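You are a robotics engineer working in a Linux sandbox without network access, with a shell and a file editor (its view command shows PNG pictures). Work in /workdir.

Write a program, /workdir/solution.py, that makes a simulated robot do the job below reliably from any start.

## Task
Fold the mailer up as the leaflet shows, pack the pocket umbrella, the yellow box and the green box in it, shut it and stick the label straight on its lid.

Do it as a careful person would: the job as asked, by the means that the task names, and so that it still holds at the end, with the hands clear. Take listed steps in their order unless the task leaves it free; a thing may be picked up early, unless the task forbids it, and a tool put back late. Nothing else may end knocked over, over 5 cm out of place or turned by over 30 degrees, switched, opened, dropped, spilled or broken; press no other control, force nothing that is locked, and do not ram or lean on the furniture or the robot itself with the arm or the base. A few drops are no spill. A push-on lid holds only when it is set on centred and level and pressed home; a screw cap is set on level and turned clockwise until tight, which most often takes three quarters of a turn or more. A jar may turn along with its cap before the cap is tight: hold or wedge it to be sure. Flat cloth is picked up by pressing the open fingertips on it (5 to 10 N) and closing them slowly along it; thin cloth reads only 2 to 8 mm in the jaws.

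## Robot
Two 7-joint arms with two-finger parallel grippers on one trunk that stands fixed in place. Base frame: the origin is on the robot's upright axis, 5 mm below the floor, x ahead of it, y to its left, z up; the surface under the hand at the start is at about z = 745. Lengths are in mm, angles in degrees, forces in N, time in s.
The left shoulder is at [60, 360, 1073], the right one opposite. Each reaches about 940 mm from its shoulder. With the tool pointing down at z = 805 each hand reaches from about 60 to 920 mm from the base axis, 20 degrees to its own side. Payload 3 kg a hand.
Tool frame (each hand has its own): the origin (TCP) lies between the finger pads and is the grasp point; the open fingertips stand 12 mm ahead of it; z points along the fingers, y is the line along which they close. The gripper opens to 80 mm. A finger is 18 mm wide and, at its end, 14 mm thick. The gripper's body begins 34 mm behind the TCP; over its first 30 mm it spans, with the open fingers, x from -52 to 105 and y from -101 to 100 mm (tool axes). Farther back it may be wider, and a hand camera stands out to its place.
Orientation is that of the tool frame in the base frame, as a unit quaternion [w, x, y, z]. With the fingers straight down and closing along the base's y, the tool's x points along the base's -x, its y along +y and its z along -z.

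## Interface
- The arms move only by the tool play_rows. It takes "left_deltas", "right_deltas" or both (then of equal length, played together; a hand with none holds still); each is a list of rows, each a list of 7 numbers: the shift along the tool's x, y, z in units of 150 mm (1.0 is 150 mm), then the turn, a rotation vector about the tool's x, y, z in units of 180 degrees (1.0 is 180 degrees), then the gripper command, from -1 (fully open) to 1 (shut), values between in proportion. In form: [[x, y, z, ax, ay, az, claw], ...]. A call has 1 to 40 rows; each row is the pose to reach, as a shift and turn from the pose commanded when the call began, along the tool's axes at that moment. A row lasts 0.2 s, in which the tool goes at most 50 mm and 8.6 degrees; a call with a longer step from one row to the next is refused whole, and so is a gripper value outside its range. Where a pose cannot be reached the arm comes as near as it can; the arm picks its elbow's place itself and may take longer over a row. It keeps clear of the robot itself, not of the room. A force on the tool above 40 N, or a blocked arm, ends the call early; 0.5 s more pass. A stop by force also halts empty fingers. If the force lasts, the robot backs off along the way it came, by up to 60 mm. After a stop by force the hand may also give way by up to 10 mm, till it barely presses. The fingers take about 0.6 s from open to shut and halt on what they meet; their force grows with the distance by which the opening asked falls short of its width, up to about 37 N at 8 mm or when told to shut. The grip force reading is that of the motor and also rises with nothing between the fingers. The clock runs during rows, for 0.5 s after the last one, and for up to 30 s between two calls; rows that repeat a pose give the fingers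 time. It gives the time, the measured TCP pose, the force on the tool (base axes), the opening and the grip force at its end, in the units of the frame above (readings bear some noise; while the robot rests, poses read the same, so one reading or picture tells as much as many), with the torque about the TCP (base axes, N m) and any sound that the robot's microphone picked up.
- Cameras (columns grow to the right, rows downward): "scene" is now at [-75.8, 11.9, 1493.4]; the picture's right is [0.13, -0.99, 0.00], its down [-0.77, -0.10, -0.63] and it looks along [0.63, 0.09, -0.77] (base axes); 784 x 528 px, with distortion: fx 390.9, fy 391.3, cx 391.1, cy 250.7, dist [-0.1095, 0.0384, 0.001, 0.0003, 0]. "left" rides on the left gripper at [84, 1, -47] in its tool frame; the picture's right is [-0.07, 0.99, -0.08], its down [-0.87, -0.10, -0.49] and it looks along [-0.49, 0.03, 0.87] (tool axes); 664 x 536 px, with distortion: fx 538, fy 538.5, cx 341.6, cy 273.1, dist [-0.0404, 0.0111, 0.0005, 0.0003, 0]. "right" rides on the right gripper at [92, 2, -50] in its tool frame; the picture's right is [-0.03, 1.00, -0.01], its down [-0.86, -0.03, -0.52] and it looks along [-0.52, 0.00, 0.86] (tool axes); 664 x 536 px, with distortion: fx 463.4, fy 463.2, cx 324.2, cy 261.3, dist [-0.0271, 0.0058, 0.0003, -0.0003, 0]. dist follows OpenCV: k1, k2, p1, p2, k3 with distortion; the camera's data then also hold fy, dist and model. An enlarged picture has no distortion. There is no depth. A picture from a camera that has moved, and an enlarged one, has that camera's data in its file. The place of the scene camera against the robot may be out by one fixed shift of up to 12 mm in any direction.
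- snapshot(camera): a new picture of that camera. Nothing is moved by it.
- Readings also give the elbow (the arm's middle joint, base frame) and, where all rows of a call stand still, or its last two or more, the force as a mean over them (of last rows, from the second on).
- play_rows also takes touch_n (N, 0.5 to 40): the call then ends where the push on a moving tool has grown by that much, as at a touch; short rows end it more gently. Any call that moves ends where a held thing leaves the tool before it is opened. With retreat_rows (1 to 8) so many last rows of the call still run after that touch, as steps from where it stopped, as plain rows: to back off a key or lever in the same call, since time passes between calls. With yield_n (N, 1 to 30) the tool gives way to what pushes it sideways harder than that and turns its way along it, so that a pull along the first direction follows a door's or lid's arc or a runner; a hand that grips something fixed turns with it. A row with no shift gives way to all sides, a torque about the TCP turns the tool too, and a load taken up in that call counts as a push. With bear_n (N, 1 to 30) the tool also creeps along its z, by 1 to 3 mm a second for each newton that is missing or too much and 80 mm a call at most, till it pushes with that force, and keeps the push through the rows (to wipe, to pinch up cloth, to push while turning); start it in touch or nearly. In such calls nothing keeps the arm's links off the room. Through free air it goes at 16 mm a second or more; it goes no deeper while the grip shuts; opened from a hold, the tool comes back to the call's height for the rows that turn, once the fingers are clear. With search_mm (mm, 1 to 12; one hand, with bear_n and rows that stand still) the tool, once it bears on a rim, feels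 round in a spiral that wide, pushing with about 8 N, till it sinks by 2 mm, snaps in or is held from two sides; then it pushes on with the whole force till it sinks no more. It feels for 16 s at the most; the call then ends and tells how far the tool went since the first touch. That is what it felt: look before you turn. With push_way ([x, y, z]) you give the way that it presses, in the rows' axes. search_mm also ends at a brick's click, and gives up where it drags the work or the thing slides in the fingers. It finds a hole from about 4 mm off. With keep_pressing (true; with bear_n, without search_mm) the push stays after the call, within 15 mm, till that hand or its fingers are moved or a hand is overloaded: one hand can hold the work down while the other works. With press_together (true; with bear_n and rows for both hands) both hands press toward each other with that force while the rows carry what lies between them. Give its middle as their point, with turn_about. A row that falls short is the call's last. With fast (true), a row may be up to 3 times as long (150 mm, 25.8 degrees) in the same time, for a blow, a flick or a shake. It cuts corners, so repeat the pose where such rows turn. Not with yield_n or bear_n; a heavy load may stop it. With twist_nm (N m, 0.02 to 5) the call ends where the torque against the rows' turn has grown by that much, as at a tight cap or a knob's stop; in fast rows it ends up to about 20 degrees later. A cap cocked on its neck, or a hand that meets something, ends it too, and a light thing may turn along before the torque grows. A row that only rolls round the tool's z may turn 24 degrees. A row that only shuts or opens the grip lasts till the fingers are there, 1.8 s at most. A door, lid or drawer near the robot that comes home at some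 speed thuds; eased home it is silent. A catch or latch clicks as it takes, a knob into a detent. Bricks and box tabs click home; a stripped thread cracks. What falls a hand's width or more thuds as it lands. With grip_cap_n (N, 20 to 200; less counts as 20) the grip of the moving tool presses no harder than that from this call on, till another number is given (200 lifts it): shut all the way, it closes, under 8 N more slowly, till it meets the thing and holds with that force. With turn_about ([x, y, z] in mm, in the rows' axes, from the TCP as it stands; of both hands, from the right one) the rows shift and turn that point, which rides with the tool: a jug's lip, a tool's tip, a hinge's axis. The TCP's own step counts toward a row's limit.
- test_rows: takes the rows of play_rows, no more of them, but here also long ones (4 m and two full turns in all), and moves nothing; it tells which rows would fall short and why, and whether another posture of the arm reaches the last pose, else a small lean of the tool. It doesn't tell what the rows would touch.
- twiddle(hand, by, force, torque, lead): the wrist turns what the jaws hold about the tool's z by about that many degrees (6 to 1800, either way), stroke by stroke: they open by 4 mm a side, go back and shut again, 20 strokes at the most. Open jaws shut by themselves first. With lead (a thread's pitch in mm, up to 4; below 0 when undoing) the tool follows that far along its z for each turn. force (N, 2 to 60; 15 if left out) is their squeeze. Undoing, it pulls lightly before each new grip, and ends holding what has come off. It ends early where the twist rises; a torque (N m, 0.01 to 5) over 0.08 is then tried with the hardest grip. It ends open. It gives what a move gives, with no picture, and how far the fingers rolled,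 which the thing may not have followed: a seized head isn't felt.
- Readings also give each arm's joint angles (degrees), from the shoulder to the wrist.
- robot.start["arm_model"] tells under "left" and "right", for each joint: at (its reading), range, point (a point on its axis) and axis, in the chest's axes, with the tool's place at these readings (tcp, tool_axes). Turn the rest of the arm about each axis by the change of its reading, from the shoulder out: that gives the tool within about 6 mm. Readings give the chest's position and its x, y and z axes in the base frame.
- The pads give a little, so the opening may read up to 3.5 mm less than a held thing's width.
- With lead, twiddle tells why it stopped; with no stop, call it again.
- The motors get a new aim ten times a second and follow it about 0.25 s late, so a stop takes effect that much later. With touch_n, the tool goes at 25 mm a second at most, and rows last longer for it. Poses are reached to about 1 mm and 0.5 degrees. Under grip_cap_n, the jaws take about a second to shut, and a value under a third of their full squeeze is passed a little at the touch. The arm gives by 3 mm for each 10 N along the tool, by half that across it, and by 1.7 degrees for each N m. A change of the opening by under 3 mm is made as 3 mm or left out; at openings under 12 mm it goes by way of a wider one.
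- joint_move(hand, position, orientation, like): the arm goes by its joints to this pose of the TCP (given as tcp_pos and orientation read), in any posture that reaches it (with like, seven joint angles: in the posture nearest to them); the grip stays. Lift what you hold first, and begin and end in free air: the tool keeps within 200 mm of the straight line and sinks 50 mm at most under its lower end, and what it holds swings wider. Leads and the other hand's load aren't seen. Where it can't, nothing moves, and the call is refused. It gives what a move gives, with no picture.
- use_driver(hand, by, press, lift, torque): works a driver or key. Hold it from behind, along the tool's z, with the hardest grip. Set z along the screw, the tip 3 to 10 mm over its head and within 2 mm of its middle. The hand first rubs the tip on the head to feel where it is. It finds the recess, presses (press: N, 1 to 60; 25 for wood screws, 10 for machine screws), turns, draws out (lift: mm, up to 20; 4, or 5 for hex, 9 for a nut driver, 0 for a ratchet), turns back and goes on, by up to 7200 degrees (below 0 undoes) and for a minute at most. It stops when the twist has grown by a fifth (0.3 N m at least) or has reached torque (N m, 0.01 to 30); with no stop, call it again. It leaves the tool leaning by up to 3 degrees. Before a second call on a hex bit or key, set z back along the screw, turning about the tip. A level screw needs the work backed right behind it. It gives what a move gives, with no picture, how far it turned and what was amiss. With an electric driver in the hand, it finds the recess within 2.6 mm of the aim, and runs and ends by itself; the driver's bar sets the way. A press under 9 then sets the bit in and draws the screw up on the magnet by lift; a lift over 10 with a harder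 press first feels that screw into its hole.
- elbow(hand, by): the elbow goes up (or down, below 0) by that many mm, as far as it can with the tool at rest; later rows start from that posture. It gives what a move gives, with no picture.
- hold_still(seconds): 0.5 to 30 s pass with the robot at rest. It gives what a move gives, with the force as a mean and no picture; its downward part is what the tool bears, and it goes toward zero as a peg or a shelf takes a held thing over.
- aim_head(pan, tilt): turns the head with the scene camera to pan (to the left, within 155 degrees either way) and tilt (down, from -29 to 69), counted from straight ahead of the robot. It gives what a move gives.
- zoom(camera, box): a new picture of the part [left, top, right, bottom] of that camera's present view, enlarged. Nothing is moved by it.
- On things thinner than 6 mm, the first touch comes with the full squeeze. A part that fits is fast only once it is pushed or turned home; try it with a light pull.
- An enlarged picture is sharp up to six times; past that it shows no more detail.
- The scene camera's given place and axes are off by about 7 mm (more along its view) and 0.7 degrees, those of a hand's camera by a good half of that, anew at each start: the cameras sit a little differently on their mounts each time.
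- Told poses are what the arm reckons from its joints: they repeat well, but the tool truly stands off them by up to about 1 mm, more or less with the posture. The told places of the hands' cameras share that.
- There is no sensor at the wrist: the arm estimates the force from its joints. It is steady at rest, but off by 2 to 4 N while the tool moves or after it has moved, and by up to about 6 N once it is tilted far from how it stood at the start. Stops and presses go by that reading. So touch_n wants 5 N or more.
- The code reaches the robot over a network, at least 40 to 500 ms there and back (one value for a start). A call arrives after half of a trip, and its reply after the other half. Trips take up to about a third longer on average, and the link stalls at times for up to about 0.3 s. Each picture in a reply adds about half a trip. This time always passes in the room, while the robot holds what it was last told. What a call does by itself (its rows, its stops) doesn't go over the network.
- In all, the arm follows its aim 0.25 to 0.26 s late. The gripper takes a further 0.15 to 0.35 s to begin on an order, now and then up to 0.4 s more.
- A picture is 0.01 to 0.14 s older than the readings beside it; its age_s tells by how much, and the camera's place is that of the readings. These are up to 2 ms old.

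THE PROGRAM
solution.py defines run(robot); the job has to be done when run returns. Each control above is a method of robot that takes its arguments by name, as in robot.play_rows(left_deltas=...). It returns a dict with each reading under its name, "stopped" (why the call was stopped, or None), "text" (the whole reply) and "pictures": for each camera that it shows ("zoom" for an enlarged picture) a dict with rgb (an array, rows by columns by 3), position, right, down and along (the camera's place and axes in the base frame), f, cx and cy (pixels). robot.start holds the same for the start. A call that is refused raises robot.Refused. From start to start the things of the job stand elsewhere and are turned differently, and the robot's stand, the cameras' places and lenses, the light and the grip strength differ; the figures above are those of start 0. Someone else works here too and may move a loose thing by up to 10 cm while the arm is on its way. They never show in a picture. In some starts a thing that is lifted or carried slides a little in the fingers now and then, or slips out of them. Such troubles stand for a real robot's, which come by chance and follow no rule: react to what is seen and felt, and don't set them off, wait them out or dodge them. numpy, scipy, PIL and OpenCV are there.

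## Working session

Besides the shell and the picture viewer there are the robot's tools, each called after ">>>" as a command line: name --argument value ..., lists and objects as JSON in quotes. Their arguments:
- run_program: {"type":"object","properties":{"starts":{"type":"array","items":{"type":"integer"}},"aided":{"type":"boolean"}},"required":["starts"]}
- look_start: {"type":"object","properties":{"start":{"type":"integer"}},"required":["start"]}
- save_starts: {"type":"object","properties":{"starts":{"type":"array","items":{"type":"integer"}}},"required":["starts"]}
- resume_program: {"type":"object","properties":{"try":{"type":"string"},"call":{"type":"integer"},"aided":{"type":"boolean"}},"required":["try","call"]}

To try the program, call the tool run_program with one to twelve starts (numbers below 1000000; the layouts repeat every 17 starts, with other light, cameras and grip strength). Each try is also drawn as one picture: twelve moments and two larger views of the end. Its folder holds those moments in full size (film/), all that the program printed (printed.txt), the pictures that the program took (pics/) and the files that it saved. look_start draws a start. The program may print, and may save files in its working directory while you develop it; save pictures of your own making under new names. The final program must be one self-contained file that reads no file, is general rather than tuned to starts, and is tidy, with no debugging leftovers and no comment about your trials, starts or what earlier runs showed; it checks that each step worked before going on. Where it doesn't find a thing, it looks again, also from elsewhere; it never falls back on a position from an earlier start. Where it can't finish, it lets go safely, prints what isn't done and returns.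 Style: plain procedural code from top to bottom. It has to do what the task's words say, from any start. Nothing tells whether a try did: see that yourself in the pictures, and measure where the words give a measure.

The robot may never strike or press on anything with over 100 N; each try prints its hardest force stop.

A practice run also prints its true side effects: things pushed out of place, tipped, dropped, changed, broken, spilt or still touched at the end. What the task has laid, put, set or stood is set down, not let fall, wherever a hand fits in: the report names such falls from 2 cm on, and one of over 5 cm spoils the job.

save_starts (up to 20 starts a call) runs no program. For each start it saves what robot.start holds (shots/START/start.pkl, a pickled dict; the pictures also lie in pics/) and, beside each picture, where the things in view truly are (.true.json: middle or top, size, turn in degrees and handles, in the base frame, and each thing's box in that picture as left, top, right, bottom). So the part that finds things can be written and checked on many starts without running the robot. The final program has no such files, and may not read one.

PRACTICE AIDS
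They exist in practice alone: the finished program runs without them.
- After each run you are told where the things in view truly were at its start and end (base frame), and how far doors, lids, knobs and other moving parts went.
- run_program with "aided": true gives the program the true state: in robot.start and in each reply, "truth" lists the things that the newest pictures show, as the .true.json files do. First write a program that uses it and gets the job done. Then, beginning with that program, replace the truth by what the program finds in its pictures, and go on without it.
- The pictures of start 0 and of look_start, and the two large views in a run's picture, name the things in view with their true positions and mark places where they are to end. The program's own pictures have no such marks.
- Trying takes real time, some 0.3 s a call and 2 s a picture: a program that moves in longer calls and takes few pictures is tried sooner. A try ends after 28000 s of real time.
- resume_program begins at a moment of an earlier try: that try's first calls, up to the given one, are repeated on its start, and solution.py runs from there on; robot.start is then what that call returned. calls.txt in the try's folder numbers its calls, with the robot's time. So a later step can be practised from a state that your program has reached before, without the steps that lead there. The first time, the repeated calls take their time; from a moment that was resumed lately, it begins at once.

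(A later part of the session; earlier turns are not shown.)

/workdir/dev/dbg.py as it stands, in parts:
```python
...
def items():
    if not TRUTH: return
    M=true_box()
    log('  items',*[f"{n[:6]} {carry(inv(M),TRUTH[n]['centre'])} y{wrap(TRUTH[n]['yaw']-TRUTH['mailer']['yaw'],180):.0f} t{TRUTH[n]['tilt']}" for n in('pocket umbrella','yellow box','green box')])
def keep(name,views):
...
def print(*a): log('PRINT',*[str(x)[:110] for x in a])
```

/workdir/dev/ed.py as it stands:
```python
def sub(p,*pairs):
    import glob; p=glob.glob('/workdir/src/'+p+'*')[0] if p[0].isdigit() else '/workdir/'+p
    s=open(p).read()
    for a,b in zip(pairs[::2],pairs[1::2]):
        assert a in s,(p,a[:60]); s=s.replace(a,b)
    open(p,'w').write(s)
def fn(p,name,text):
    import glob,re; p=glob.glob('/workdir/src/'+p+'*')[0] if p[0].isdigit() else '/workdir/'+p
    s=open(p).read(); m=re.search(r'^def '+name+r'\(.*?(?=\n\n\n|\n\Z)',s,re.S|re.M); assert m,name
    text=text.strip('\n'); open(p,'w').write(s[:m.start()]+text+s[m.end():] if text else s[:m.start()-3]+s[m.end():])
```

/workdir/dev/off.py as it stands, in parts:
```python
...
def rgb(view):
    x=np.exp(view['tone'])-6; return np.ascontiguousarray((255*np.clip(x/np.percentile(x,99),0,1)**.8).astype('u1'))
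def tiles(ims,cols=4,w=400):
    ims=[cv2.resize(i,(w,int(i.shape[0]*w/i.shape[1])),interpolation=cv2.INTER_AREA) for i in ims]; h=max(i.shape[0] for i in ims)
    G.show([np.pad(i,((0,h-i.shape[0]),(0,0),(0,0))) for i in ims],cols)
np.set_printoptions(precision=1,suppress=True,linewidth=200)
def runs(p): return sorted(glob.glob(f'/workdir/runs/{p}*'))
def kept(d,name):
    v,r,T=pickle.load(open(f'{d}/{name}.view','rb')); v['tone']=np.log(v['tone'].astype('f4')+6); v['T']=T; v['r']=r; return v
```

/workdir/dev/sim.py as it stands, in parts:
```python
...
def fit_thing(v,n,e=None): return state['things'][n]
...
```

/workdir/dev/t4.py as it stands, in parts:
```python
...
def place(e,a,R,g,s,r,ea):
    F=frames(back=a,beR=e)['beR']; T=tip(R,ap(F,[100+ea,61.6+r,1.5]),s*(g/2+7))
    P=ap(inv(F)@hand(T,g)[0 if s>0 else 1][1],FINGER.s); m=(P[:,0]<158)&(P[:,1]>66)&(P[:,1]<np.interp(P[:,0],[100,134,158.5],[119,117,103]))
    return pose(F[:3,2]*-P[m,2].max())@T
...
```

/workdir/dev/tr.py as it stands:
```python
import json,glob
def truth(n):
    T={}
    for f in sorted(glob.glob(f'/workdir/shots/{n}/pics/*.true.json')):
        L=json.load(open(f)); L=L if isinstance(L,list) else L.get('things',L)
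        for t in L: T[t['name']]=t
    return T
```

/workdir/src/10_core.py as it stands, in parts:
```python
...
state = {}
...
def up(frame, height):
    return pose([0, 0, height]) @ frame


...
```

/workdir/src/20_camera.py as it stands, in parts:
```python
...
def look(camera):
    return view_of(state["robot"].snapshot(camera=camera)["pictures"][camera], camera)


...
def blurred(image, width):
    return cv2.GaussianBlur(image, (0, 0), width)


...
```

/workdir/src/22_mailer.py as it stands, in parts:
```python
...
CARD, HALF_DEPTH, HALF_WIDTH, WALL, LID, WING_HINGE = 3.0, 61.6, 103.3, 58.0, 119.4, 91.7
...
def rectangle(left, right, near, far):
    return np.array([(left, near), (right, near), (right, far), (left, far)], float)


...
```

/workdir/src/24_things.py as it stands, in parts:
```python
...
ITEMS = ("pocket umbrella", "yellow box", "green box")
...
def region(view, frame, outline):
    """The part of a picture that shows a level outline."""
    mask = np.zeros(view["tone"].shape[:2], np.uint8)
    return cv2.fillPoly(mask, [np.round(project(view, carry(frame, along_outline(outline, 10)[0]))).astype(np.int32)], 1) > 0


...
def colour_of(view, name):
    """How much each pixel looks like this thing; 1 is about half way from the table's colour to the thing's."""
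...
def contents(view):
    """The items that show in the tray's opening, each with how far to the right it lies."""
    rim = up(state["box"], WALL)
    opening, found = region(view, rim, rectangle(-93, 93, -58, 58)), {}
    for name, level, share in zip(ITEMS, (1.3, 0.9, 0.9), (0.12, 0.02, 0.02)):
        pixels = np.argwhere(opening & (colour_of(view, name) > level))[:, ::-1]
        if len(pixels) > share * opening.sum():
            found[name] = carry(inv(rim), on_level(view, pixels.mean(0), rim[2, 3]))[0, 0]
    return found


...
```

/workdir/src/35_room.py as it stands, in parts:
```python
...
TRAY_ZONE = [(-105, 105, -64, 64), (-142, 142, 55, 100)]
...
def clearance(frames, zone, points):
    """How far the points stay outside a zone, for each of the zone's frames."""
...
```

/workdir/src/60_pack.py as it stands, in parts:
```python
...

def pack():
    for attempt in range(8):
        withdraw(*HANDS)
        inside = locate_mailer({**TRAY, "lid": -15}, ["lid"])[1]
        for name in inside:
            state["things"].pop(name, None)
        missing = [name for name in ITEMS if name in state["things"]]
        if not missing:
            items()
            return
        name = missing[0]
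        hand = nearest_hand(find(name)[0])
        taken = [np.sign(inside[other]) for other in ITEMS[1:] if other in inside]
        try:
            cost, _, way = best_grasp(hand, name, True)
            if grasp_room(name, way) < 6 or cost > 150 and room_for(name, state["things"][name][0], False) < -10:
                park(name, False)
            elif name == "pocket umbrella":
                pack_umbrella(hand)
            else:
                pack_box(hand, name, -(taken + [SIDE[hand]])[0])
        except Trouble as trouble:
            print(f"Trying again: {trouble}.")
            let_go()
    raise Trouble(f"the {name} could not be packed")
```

```bash
cd /workdir/dev; cat > t49.py <<'E'
exec(open('off.py').read())
ims=[]
for d,n in (('118_start6','02'),('118_start6','06'),('112_start5','05'),('118_start9','05')):
    v=kept('/workdir/runs/'+d,n+'locate0'); state.update(v['state']); ims.append(rgb(v)[120:420,180:620])
    c=colour_of(v,'yellow box'); ims.append(np.repeat((np.clip(c/2.5,0,1)*255).astype('u1')[120:420,180:620,None],3,2).copy())
tiles(ims,4,390)
for f in sorted(glob.glob('/workdir/runs/1[01]*_*/0[25]locate0.view')):
    v=kept(*os.path.split(f[:-5])); state.update(v['state']); o=region(v, up(state["box"], WALL), rectangle(-93, 93, -58, 58))
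    t=(blurred(v["tone"], 0.8) - state["tint"]['scene'])[o]; y=((t[:,0]+t[:,1])/2-t[:,2])/.52; m=y>np.percentile(y,97)
    print(f[14:28],np.percentile(y,[50,90,97,99.5]).round(2).tolist(),'r-g',np.median(t[m,0]-t[m,1]).round(2),'g-b',np.median(t[m,1]-t[m,2]).round(2),'lum',(np.median(t[m,1])-np.percentile(v['tone'][...,1],70)).round(2))
E
python3 t49.py | sed 's/\(\.[0-9][0-9]\)[0-9]*/\1/g' | tail -28
```

```text
Traceback (most recent call last):
  File "/workdir/dev/t49.py", line 4, in <module>
    v=kept('/workdir/runs/'+d,n+'locate0'); state.update(v['state']); ims.append(rgb(v)[120:420,180:620])
  File "<string>", line 31, in kept
FileNotFoundError: [Errno 2] No such file or directory: '/workdir/runs/118_start9/05locate0.view'
```

View /workdir/pics/v.png

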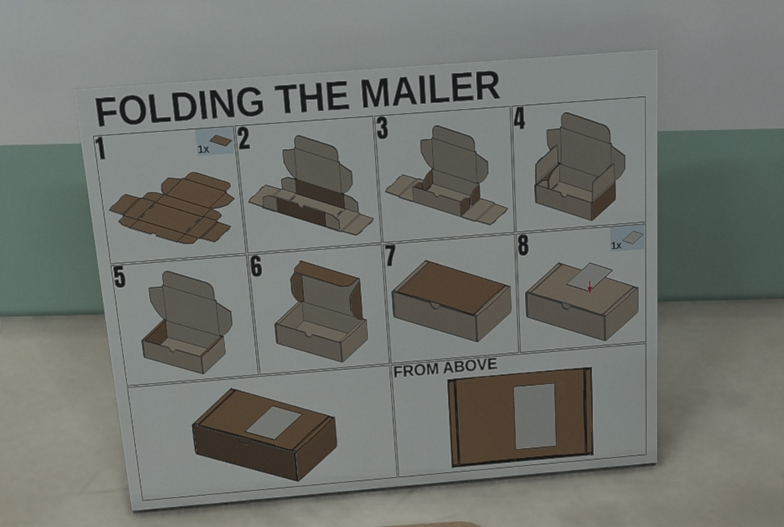

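```bash
cd /workdir/dev; sed -i "s/('118_start9','05')/('118_start9','06')/; s/1\[01\]\*_\*\/0\[25\]locate0/1[01]*_*\/0[26]locate0/" t49.py; python3 t49.py | sed 's/\(\.[0-9][0-9]\)[0-9]*/\1/g' | tail -26
```

```text
101_start4/02l [0.25, 0.6, 2.23, 2.49] r-g 0.02 g-b 1.18 lum -0.01
102_start4/02l [0.25, 0.6, 2.23, 2.47] r-g 0.02 g-b 1.18 lum -0.01
103_start4/02l [0.4, 0.53, 2.62, 2.94] r-g 0.05 g-b 1.43 lum -1.13
104_start4/02l [0.35, 0.42, 0.43, 0.67] r-g 0.1 g-b 0.21 lum -2.1
109_start8/06l [0.07, 0.29, 1.81, 2.12] r-g 0.24 g-b 0.89 lum -0.26
110_start3/06l [0.36, 0.7, 1.76, 2.12] r-g 0.18 g-b 0.87 lum -0.12
110_start7/06l [0.38, 0.65, 1.81, 2.05] r-g 0.11 g-b 0.91 lum -0.14
111_start13/02 [0.35, 0.43, 0.48, 0.68] r-g 0.2 g-b 0.23 lum -1.18
111_start13/06 [0.27, 0.45, 1.83, 2.2] r-g 0.19 g-b 0.89 lum -0.07
111_start14/06 [0.27, 0.39, 2.51, 2.75] r-g 0.14 g-b 1.29 lum -0.28
111_start15/02 [0.28, 0.33, 0.4, 0.5] r-g 0.16 g-b 0.15 lum -0.97
111_start15/06 [0.15, 0.42, 1.52, 1.79] r-g 0.13 g-b 0.75 lum -0.39
112_start10/02 [0.38, 0.43, 0.48, 0.61] r-g 0.19 g-b 0.18 lum -0.89
112_start10/06 [0.28, 0.44, 1.74, 2.02] r-g 0.16 g-b 0.87 lum -0.05
112_start5/02l [0.37, 0.43, 0.5, 0.67] r-g 0.23 g-b 0.19 lum -1.15
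112_start5/06l [0.28, 0.46, 2.3, 2.57] r-g 0.12 g-b 1.22 lum -0.06
118_start11/06 [0.13, 0.39, 2.26, 2.43] r-g 0.28 g-b 1.09 lum -0.24
118_start12/02 [0.38, 0.43, 0.54, 0.73] r-g 0.18 g-b 0.24 lum -1.13
118_start12/06 [0.27, 0.5, 2.2, 2.49] r-g 0.13 g-b 1.13 lum -0.1
118_start6/02l [0.59, 0.84, 0.94, 1.07] r-g 0.22 g-b 0.41 lum -0.89
118_start6/06l [0.5, 0.75, 0.88, 0.97] r-g 0.21 g-b 0.37 lum -1.05
118_start9/02l [0.25, 0.3, 0.55, 0.61] r-g 0.15 g-b 0.23 lum -1.21
118_start9/06l [0.14, 0.42, 1.45, 1.69] r-g 0.08 g-b 0.76 lum -0.18
```

```bash
cd /workdir/dev; python3 - <<'E'
exec(open('/workdir/dev/ed.py').read())
sub('24','''    for name, level, share in zip(ITEMS, (1.3, 0.9, 0.9), (0.12, 0.02, 0.02)):
''','''    card = np.percentile(colour_of(view, "yellow box")[opening], 70)
    for name, level, share in zip(ITEMS, (1.3, card + 0.65, 0.9), (0.12, 0.02, 0.02)):
''')
sub('60','''        for name in inside:
            state["things"].pop(name, None)
''','''        for name in inside:
            if name in state["things"] and not left_behind(name):
                del state["things"][name]
''','''def pack():
    for attempt in range(8):''','''def left_behind(name):
    """Whether an item still shows on the table near its last place."""
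    found = fit_thing([look("scene")], name, state["things"][name][0][:3, 3])
    return found and clearance(state["box"], TRAY_ZONE, found[0][None, :3, 3])[0] > 10


def pack():
    for attempt in range(10):''','for other in ITEMS[1:] if other in inside]','for other in ITEMS[1:] if other in inside and other not in missing]')
E
cat > t49.py <<'E'
exec(open('off.py').read())
for d in runs('109')+runs('11[0128]'):
    s=''
    for f in sorted(glob.glob(d+'/*locate0.view')):
        v=kept(*os.path.split(f[:-5])); state.update(v['state']); s+=' '+(''.join(k[0] for k in contents(v)) or '-')
    if s: print(d[14:],s)
E
python3 t49.py; cd ..; dev/mk e28
```

```text
109_start8  - p p py pyg pyg pyg pyg -
110_start3  - p py pyg pyg pyg pyg -
110_start7  - p py pyg pyg pyg pyg -
110_start9  - - - - - - - - -
111_start13  - p py pyg pyg pyg pyg -
111_start14  - p py pyg pyg pyg pyg -
111_start15  - p py pyg pyg pyg pyg -
112_start10  - p py pyg pyg pyg pyg -
112_start5  - p py pyg pyg pyg pyg -
118_start11  - p py pyg pyg pyg pyg -
118_start12  - p p py pyg pyg pyg pyg -
118_start6  - p p p pg pg pg pg -
118_start9  - p py pyg pyg pyg pyg -
```

>>> run_program --starts '[16,4,8,11]' --aided true

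```text
start 16: the program ran to its end; ended at 827 s after 438 calls; force stops 0; side effects: none; picture: runs/121_start16/film.png
truly, at the start (base frame, mm): mailer middle [478.0, -62.0, 739.0], turned -60.0 degrees; pocket umbrella middle [548.0, 335.0, 750.0], turned 126.0 degrees; mailer inside top [481.0, -60.0, 740.0], turned -60.0 degrees; yellow box middle [476.0, -403.0, 749.0], turned 175.0 degrees; green box middle [513.0, 198.0, 749.0], turned -43.0 degrees; label middle [593.0, -342.0, 812.0], turned -63.0 degrees; label feeder middle [627.0, -325.0, 775.0], turned -63.0 degrees; mailer right inner wall middle [577.0, -232.0, 739.0], turned to 0.0 degrees (shut 90.0, open 0.0); mailer right front ear middle [465.0, -217.0, 739.0], turned to -0.0 degrees (shut 90.0, open 0.0); mailer right wall top middle [561.0, -205.0, 739.0], turned to 0.0 degrees (shut 90.0, open 0.0); mailer left lid wing middle [576.0, 127.0, 739.0], turned to 0.0 degrees (shut 90.0, open 0.0); mailer right outer wall middle [545.0, -177.0, 739.0], turned to 0.0 degrees (shut 90.0, open 0.0); mailer tuck flap middle [706.0, 72.0, 739.0], turned to -0.0 degrees (shut 90.0, open 0.0); mailer left back ear middle [490.0, 93.0, 739.0], turned to 0.0 degrees (shut 90.0, open 0.0); mailer lid middle [632.0, 29.0, 739.0], turned to -0.0 degrees (shut 90.0, open 0.0); mailer right back ear middle [619.0, -127.0, 739.0], turned to 0.0 degrees (shut 90.0, open 0.0)
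truly, at the end (base frame, mm): label middle [511.0, -16.0, 796.0], turned -90.0 degrees; label feeder middle [627.0, -325.0, 775.0], turned -63.0 degrees
truly, parts that move: mailer right inner wall turns from 90 (shut) to 0 (open) degrees: 0 at the start, 0 to 106.8 on the way, 89.8 at the end; mailer right front ear turns from 90 (shut) to 0 (open) degrees: -0 at the start, -0 to 155.9 on the way, 89.5 at the end; mailer right wall top turns from 90 (shut) to 0 (open) degrees: 0 at the start, 0 to 99.2 on the way, 89.5 at the end; mailer left lid wing turns from 90 (shut) to 0 (open) degrees: 0 at the start, -0.4 to 119.4 on the way, 88.9 at the end; mailer right outer wall turns from 90 (shut) to 0 (open) degrees: 0 at the start, -0.1 to 90.5 on the way, 89.5 at the end; mailer tuck flap turns from 90 (shut) to 0 (open) degrees: -0 at the start, -1.1 to 114.7 on the way, 88 at the end; mailer left back ear turns from 90 (shut) to 0 (open) degrees: 0 at the start, 0 to 155.6 on the way, 89.5 at the end; mailer lid turns from 90 (shut) to 0 (open) degrees: -0 at the start, -52.6 to 91.5 on the way, 91.5 at the end

start 4: the program ran to its end; ended at 352 s after 169 calls; force stops 1, the hardest at 50 N; side effects: um box left front ear is still touched; um box right inner is still touched; picture: runs/121_start4/film.png
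truly, at the start (base frame, mm): mailer middle [504.0, 141.0, 744.0], turned -97.0 degrees; pocket umbrella middle [662.0, 352.0, 755.0], turned -125.0 degrees; mailer inside top [508.0, 140.0, 745.0], turned -97.0 degrees; yellow box middle [433.0, -137.0, 753.0], turned 158.0 degrees; green box middle [441.0, 425.0, 754.0], turned -64.0 degrees; label middle [566.0, -255.0, 817.0], turned -107.0 degrees; mailer right inner wall middle [481.0, -55.0, 744.0], turned to 0.0 degrees (shut 90.0, open 0.0); mailer right front ear middle [401.0, 25.0, 744.0], turned to -0.0 degrees (shut 90.0, open 0.0); mailer right wall top middle [485.0, -23.0, 744.0], turned to 0.0 degrees (shut 90.0, open 0.0); mailer right outer wall middle [489.0, 9.0, 744.0], turned to 0.0 degrees (shut 90.0, open 0.0); mailer left front ear middle [431.0, 278.0, 744.0], turned to -0.0 degrees (shut 90.0, open 0.0); mailer right back ear middle [578.0, 4.0, 744.0], turned to 0.0 degrees (shut 90.0, open 0.0); mailer left wall top middle [524.0, 304.0, 744.0], turned to 0.0 degrees (shut 90.0, open 0.0); mailer left inner wall middle [527.0, 336.0, 744.0], turned to 0.0 degrees (shut 90.0, open 0.0); mailer left outer wall middle [520.0, 272.0, 744.0], turned to -0.0 degrees (shut 90.0, open 0.0); mailer front wall middle [415.0, 151.0, 744.0], turned to 0.0 degrees (shut 90.0, open 0.0)
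truly, at the end (base frame, mm): mailer middle [510.0, 124.0, 744.0], turned -91.0 degrees; pocket umbrella middle [645.0, 467.0, 755.0], turned -125.0 degrees; mailer inside top [514.0, 124.0, 745.0], turned -91.0 degrees; yellow box middle [438.0, -427.0, 753.0], turned 158.0 degrees; green box middle [426.0, 507.0, 754.0], turned -64.0 degrees; label middle [566.0, -255.0, 817.0], turned -107.0 degrees; mailer right wall top middle [508.0, 26.0, 804.0], turned to 54.7 degrees (shut 90.0, open 0.0); mailer left front ear middle [455.0, 216.0, 782.0], turned to 109.6 degrees (shut 90.0, open 0.0); mailer right outer wall middle [508.0, 21.0, 773.0], turned to 92.2 degrees (shut 90.0, open 0.0); mailer right inner wall middle [509.0, 54.0, 818.0], turned to 7.5 degrees (shut 90.0, open 0.0); mailer right front ear middle [451.0, 33.0, 782.0], turned to 107.3 degrees (shut 90.0, open 0.0); mailer left outer wall middle [513.0, 256.0, 744.0], turned to 0.3 degrees (shut 90.0, open 0.0); mailer left wall top middle [514.0, 288.0, 744.0], turned to -0.0 degrees (shut 90.0, open 0.0); mailer left back ear middle [557.0, 227.0, 779.0], turned to 80.8 degrees (shut 90.0, open 0.0); mailer left inner wall middle [514.0, 320.0, 744.0], turned to 0.0 degrees (shut 90.0, open 0.0); mailer front wall middle [431.0, 125.0, 767.0], turned to 52.9 degrees (shut 90.0, open 0.0)
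truly, parts that move: mailer right inner wall turns from 90 (shut) to 0 (open) degrees: 0 at the start, 0 to 8.9 on the way, 7.5 at the end; mailer right front ear turns from 90 (shut) to 0 (open) degrees: -0 at the start, -0 to 156.4 on the way, 107.3 at the end; mailer right wall top turns from 90 (shut) to 0 (open) degrees: 0 at the start, 0 to 55.1 on the way, 54.7 at the end; mailer right outer wall turns from 90 (shut) to 0 (open) degrees: 0 at the start, -0.1 to 92.2 on the way, 92.2 at the end; mailer left front ear turns from 90 (shut) to 0 (open) degrees: -0 at the start, -0 to 157.5 on the way, 109.6 at the end; mailer right back ear turns from 90 (shut) to 0 (open) degrees: 0 at the start, 0 to 156.3 on the way, 103 at the end; mailer left wall top turns from 90 (shut) to 0 (open) degrees: 0 at the start, 0 to 0 on the way, -0 at the end; mailer left inner wall turns from 90 (shut) to 0 (open) degrees: 0 at the start, 0 to 0 on the way, 0 at the end

start 8: the program ran to its end; ended at 211 s after 114 calls; force stops 0; side effects: um box front is still touched; picture: runs/121_start8/film.png
truly, at the start (base frame, mm): mailer middle [424.0, -41.0, 732.0], turned -76.0 degrees; pocket umbrella middle [516.0, 371.0, 743.0], turned 130.0 degrees; mailer inside top [428.0, -40.0, 734.0], turned -76.0 degrees; yellow box middle [290.0, 270.0, 741.0], turned -67.0 degrees; green box middle [353.0, -289.0, 742.0], turned 146.0 degrees; label middle [626.0, -342.0, 806.0], turned -96.0 degrees; label feeder middle [664.0, -346.0, 768.0], turned -96.0 degrees; mailer right inner wall middle [473.0, -232.0, 732.0], turned to 0.0 degrees (shut 90.0, open 0.0); mailer left lid wing middle [572.0, 113.0, 732.0], turned to 0.0 degrees (shut 90.0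, open 0.0); mailer right wall top middle [465.0, -201.0, 732.0], turned to 0.0 degrees (shut 90.0, open 0.0); mailer right outer wall middle [457.0, -170.0, 732.0], turned to 0.0 degrees (shut 90.0, open 0.0); mailer right back ear middle [542.0, -143.0, 732.0], turned to 0.0 degrees (shut 90.0, open 0.0); mailer left back ear middle [480.0, 104.0, 732.0], turned to 0.0 degrees (shut 90.0, open 0.0); mailer right front ear middle [369.0, -186.0, 732.0], turned to -0.0 degrees (shut 90.0, open 0.0); mailer tuck flap middle [681.0, 24.0, 732.0], turned to -0.0 degrees (shut 90.0, open 0.0); mailer right lid wing middle [627.0, -107.0, 732.0], turned to 0.0 degrees (shut 90.0, open 0.0)
truly, at the end (base frame, mm): mailer middle [348.0, 65.0, 732.0], turned -86.0 degrees; pocket umbrella middle [567.0, 452.0, 743.0], turned 130.0 degrees; mailer inside top [352.0, 65.0, 734.0], turned -86.0 degrees; yellow box middle [417.0, 503.0, 741.0], turned -67.0 degrees; green box middle [425.0, -482.0, 742.0], turned 146.0 degrees; label middle [626.0, -342.0, 806.0], turned -96.0 degrees; mailer right front ear middle [286.0, -67.0, 758.0], turned to 0.0 degrees (shut 90.0, open 0.0); mailer front wall middle [277.0, 60.0, 759.0], turned to 70.0 degrees (shut 90.0, open 0.0); mailer right outer wall middle [358.0, -67.0, 732.0], turned to 0.1 degrees (shut 90.0, open 0.0); mailer right wall top middle [360.0, -99.0, 732.0], turned to -0.0 degrees (shut 90.0, open 0.0); mailer right inner wall middle [362.0, -131.0, 732.0], turned to 0.0 degrees (shut 90.0, open 0.0); mailer right back ear middle [434.0, -56.0, 755.0], turned to 0.3 degrees (shut 90.0, open 0.0); mailer back wall middle [425.0, 71.0, 756.0], turned to 56.7 degrees (shut 90.0, open 0.0); mailer left inner wall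 middle [334.0, 261.0, 732.0], turned to 0.0 degrees (shut 90.0, open 0.0); mailer left front ear middle [268.0, 187.0, 758.0], turned to 0.0 degrees (shut 90.0, open 0.0); mailer left lid wing middle [466.0, 188.0, 832.0], turned to 0.2 degrees (shut 90.0, open 0.0)
truly, parts that move: mailer right inner wall turns from 90 (shut) to 0 (open) degrees: 0 at the start, 0 to 0 on the way, 0 at the end; mailer left lid wing turns from 90 (shut) to 0 (open) degrees: 0 at the start, 0 to 0.2 on the way, 0.2 at the end; mailer right wall top turns from 90 (shut) to 0 (open) degrees: 0 at the start, 0 to 0 on the way, -0 at the end; mailer right outer wall turns from 90 (shut) to 0 (open) degrees: 0 at the start, -0.4 to 0.3 on the way, 0.1 at the end; mailer right back ear turns from 90 (shut) to 0 (open) degrees: 0 at the start, 0 to 0.3 on the way, 0.3 at the end; mailer left back ear turns from 90 (shut) to 0 (open) degrees: 0 at the start, 0 to 0 on the way, 0 at the end; mailer right front ear turns from 90 (shut) to 0 (open) degrees: -0 at the start, -0 to -0 on the way, 0 at the end; mailer tuck flap turns from 90 (shut) to 0 (open) degrees: -0 at the start, -0 to -0 on the way, -0 at the end

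start 11: the program ran to its end; ended at 994 s after 428 calls; force stops 0; side effects: none; picture: runs/121_start11/film.png
truly, at the start (base frame, mm): mailer middle [467.0, 166.0, 743.0], turned -2.0 degrees; pocket umbrella middle [528.0, 591.0, 754.0], turned 119.0 degrees; mailer inside top [467.0, 170.0, 744.0], turned -2.0 degrees; green box middle [323.0, -83.0, 753.0], turned -81.0 degrees; label middle [490.0, -182.0, 816.0], turned -85.0 degrees; mailer front wall middle [464.0, 76.0, 743.0], turned to 0.0 degrees (shut 90.0, open 0.0); mailer tuck flap middle [476.0, 431.0, 743.0], turned to -0.0 degrees (shut 90.0, open 0.0); mailer right front ear middle [591.0, 73.0, 743.0], turned to -0.0 degrees (shut 90.0, open 0.0); label feeder middle [527.0, -179.0, 779.0], turned -85.0 degrees; mailer lid middle [473.0, 346.0, 743.0], turned to -0.0 degrees (shut 90.0, open 0.0); mailer left front ear middle [337.0, 81.0, 743.0], turned to -0.0 degrees (shut 90.0, open 0.0); mailer left lid wing middle [360.0, 351.0, 743.0], turned to 0.0 degrees (shut 90.0, open 0.0); mailer right lid wing middle [587.0, 343.0, 743.0], turned to 0.0 degrees (shut 90.0, open 0.0); mailer right outer wall middle [600.0, 162.0, 743.0], turned to 0.0 degrees (shut 90.0, open 0.0); mailer right wall top middle [632.0, 161.0, 743.0], turned to 0.0 degrees (shut 90.0, open 0.0); mailer left outer wall middle [335.0, 171.0, 743.0], turned to 0.0 degrees (shut 90.0, open 0.0)
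truly, at the end (base frame, mm): label middle [501.0, 127.0, 800.0], turned -90.0 degrees; mailer left wall top middle [494.0, 253.0, 801.0], turned to 89.8 degrees (shut 90.0, open 0.0); mailer left outer wall middle [494.0, 256.0, 772.0], turned to 89.5 degrees (shut 90.0, open 0.0); mailer left inner wall middle [494.0, 249.0, 772.0], turned to 89.5 degrees (shut 90.0, open 0.0); mailer lid middle [497.0, 152.0, 798.0], turned to 91.5 degrees (shut 90.0, open 0.0); label feeder middle [527.0, -179.0, 779.0], turned -85.0 degrees; mailer front wall middle [435.0, 151.0, 771.0], turned to 89.4 degrees (shut 90.0, open 0.0); mailer tuck flap middle [438.0, 151.0, 770.0], turned to 88.0 degrees (shut 90.0, open 0.0)
truly, parts that move: mailer front wall turns from 90 (shut) to 0 (open) degrees: 0 at the start, 0 to 89.4 on the way, 89.4 at the end; mailer tuck flap turns from 90 (shut) to 0 (open) degrees: -0 at the start, -1.6 to 116.3 on the way, 88 at the end; mailer right front ear turns from 90 (shut) to 0 (open) degrees: -0 at the start, -0 to 160.9 on the way, 89.5 at the end; mailer lid turns from 90 (shut) to 0 (open) degrees: -0 at the start, -53.5 to 91.5 on the way, 91.5 at the end; mailer left front ear turns from 90 (shut) to 0 (open) degrees: -0 at the start, -0 to 159.5 on the way, 89.5 at the end; mailer left lid wing turns from 90 (shut) to 0 (open) degrees: 0 at the start, -0.2 to 119.7 on the way, 88.9 at the end; mailer right lid wing turns from 90 (shut) to 0 (open) degrees: 0 at the start, 0 to 120.4 on the way, 88.9 at the end; mailer right outer wall turns from 90 (shut) to 0 (open) degrees: 0 at the start, -0.1 to 90.5 on the way, 89.5 at the end
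```

```bash
cd /workdir; T=14 W=260 dev/lg | grep -v "label on box\|^held\|blank \|cal "
```

```text
/workdir/runs/121_start11
 #86 withdraw l e[135.7  10.3] F[ 2 -1  1] g0.0[  19   27  -20  133 -163  -32  102] out of reach ['left hand out of reach, approached as far as the arm can: row 1 (row 1: joint 5, 6 at its end (1 is at the shoulder); short by 4.0 mm and 1.0 degrees)']
[104 turn_blank] [120 raise_walls] [145 fold_all_ears] [188 fold_right_side] [224 fold_left_side]   items pocket [ 0.6 25.  16. ] y0 t0 yellow [ 45.4 -23.2  15. ] y1 t0 green  [-45.5 -28.8  15. ] y0 t0
[307 pack] #369 locate [498. 153. -88.] 0.52 err [-0.7  2.4  0.8  0.7]
[428 press_label] 
/workdir/runs/121_start16
[38 survey] again pocket umbrella
[122 turn_blank] [138 raise_walls] [163 fold_all_ears] [204 fold_right_side] [238 fold_left_side]   items pocket [-0.5 26.  16. ] y-1 t0 yellow [-49.5 -26.9  15. ] y0 t0 green  [ 41.5 -28.3  15. ] y-1 t0
[315 pack] #379 locate [509.   9. -89.] 0.55 err [-0.3  0.7  0.9 -0.3]
[438 press_label] 
/workdir/runs/121_start4
[100 turn_blank] [114 raise_walls] [139 fold_all_ears]  #167 roll_side r e[33.8 28.3] F[-2  1  5] g51.8[ 29  27  12 127  60  13 -13] stopped in row 11 (right hand): force at 50 N (the 
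EXC Trouble('the right arm stopped: stopped in row 11 (right hand): the force on the tool passed its limit at 50 N (the readings are from after the stop); the commanded pose is now the measured one') [('run', 1750), ('steps', 1733), ('fold_right_side', 1284), 
#169 pic 03exc f=52.9 beL=80.8 feL=109.6 feR=107.3 H3R=7.5 H1R=92.2 H2R=54.7 ('at', [-24, -1, 4], 0)
/workdir/runs/121_start8
[96 turn_blank]  #112 raise_walls r e[11.5 15.4] F[-1  2 15] g3.8[159  84 -70 148 102  59 -83] out of reach ["right hand out of reach, approached as far as the arm can: row 5 (row 5: the arm would meet the robot's body; short by 3.0 mm and 4.0 degrees)"]
EXC Trouble('the right arm stopped: out of reach') [('run', 1750), ('steps', 1733), ('raise_walls', 1121), ('move', 208)]
#114 pic 01exc b=56.7 f=70.0 ('at', [1, 7, 0], 0)
```

```bash
cd /workdir && ls && wc -l src/*.py
```

```text
__pycache__
dev
pics
runs
shots
solution.py
src
start0
  242 src/10_core.py
  118 src/20_camera.py
  140 src/22_mailer.py
  158 src/24_things.py
  103 src/30_survey.py
  115 src/35_room.py
  185 src/40_start.py
  236 src/50_fold.py
   79 src/60_pack.py
  134 src/70_shut.py
   97 src/80_label.py
   30 src/90_job.py
 1637 total
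```

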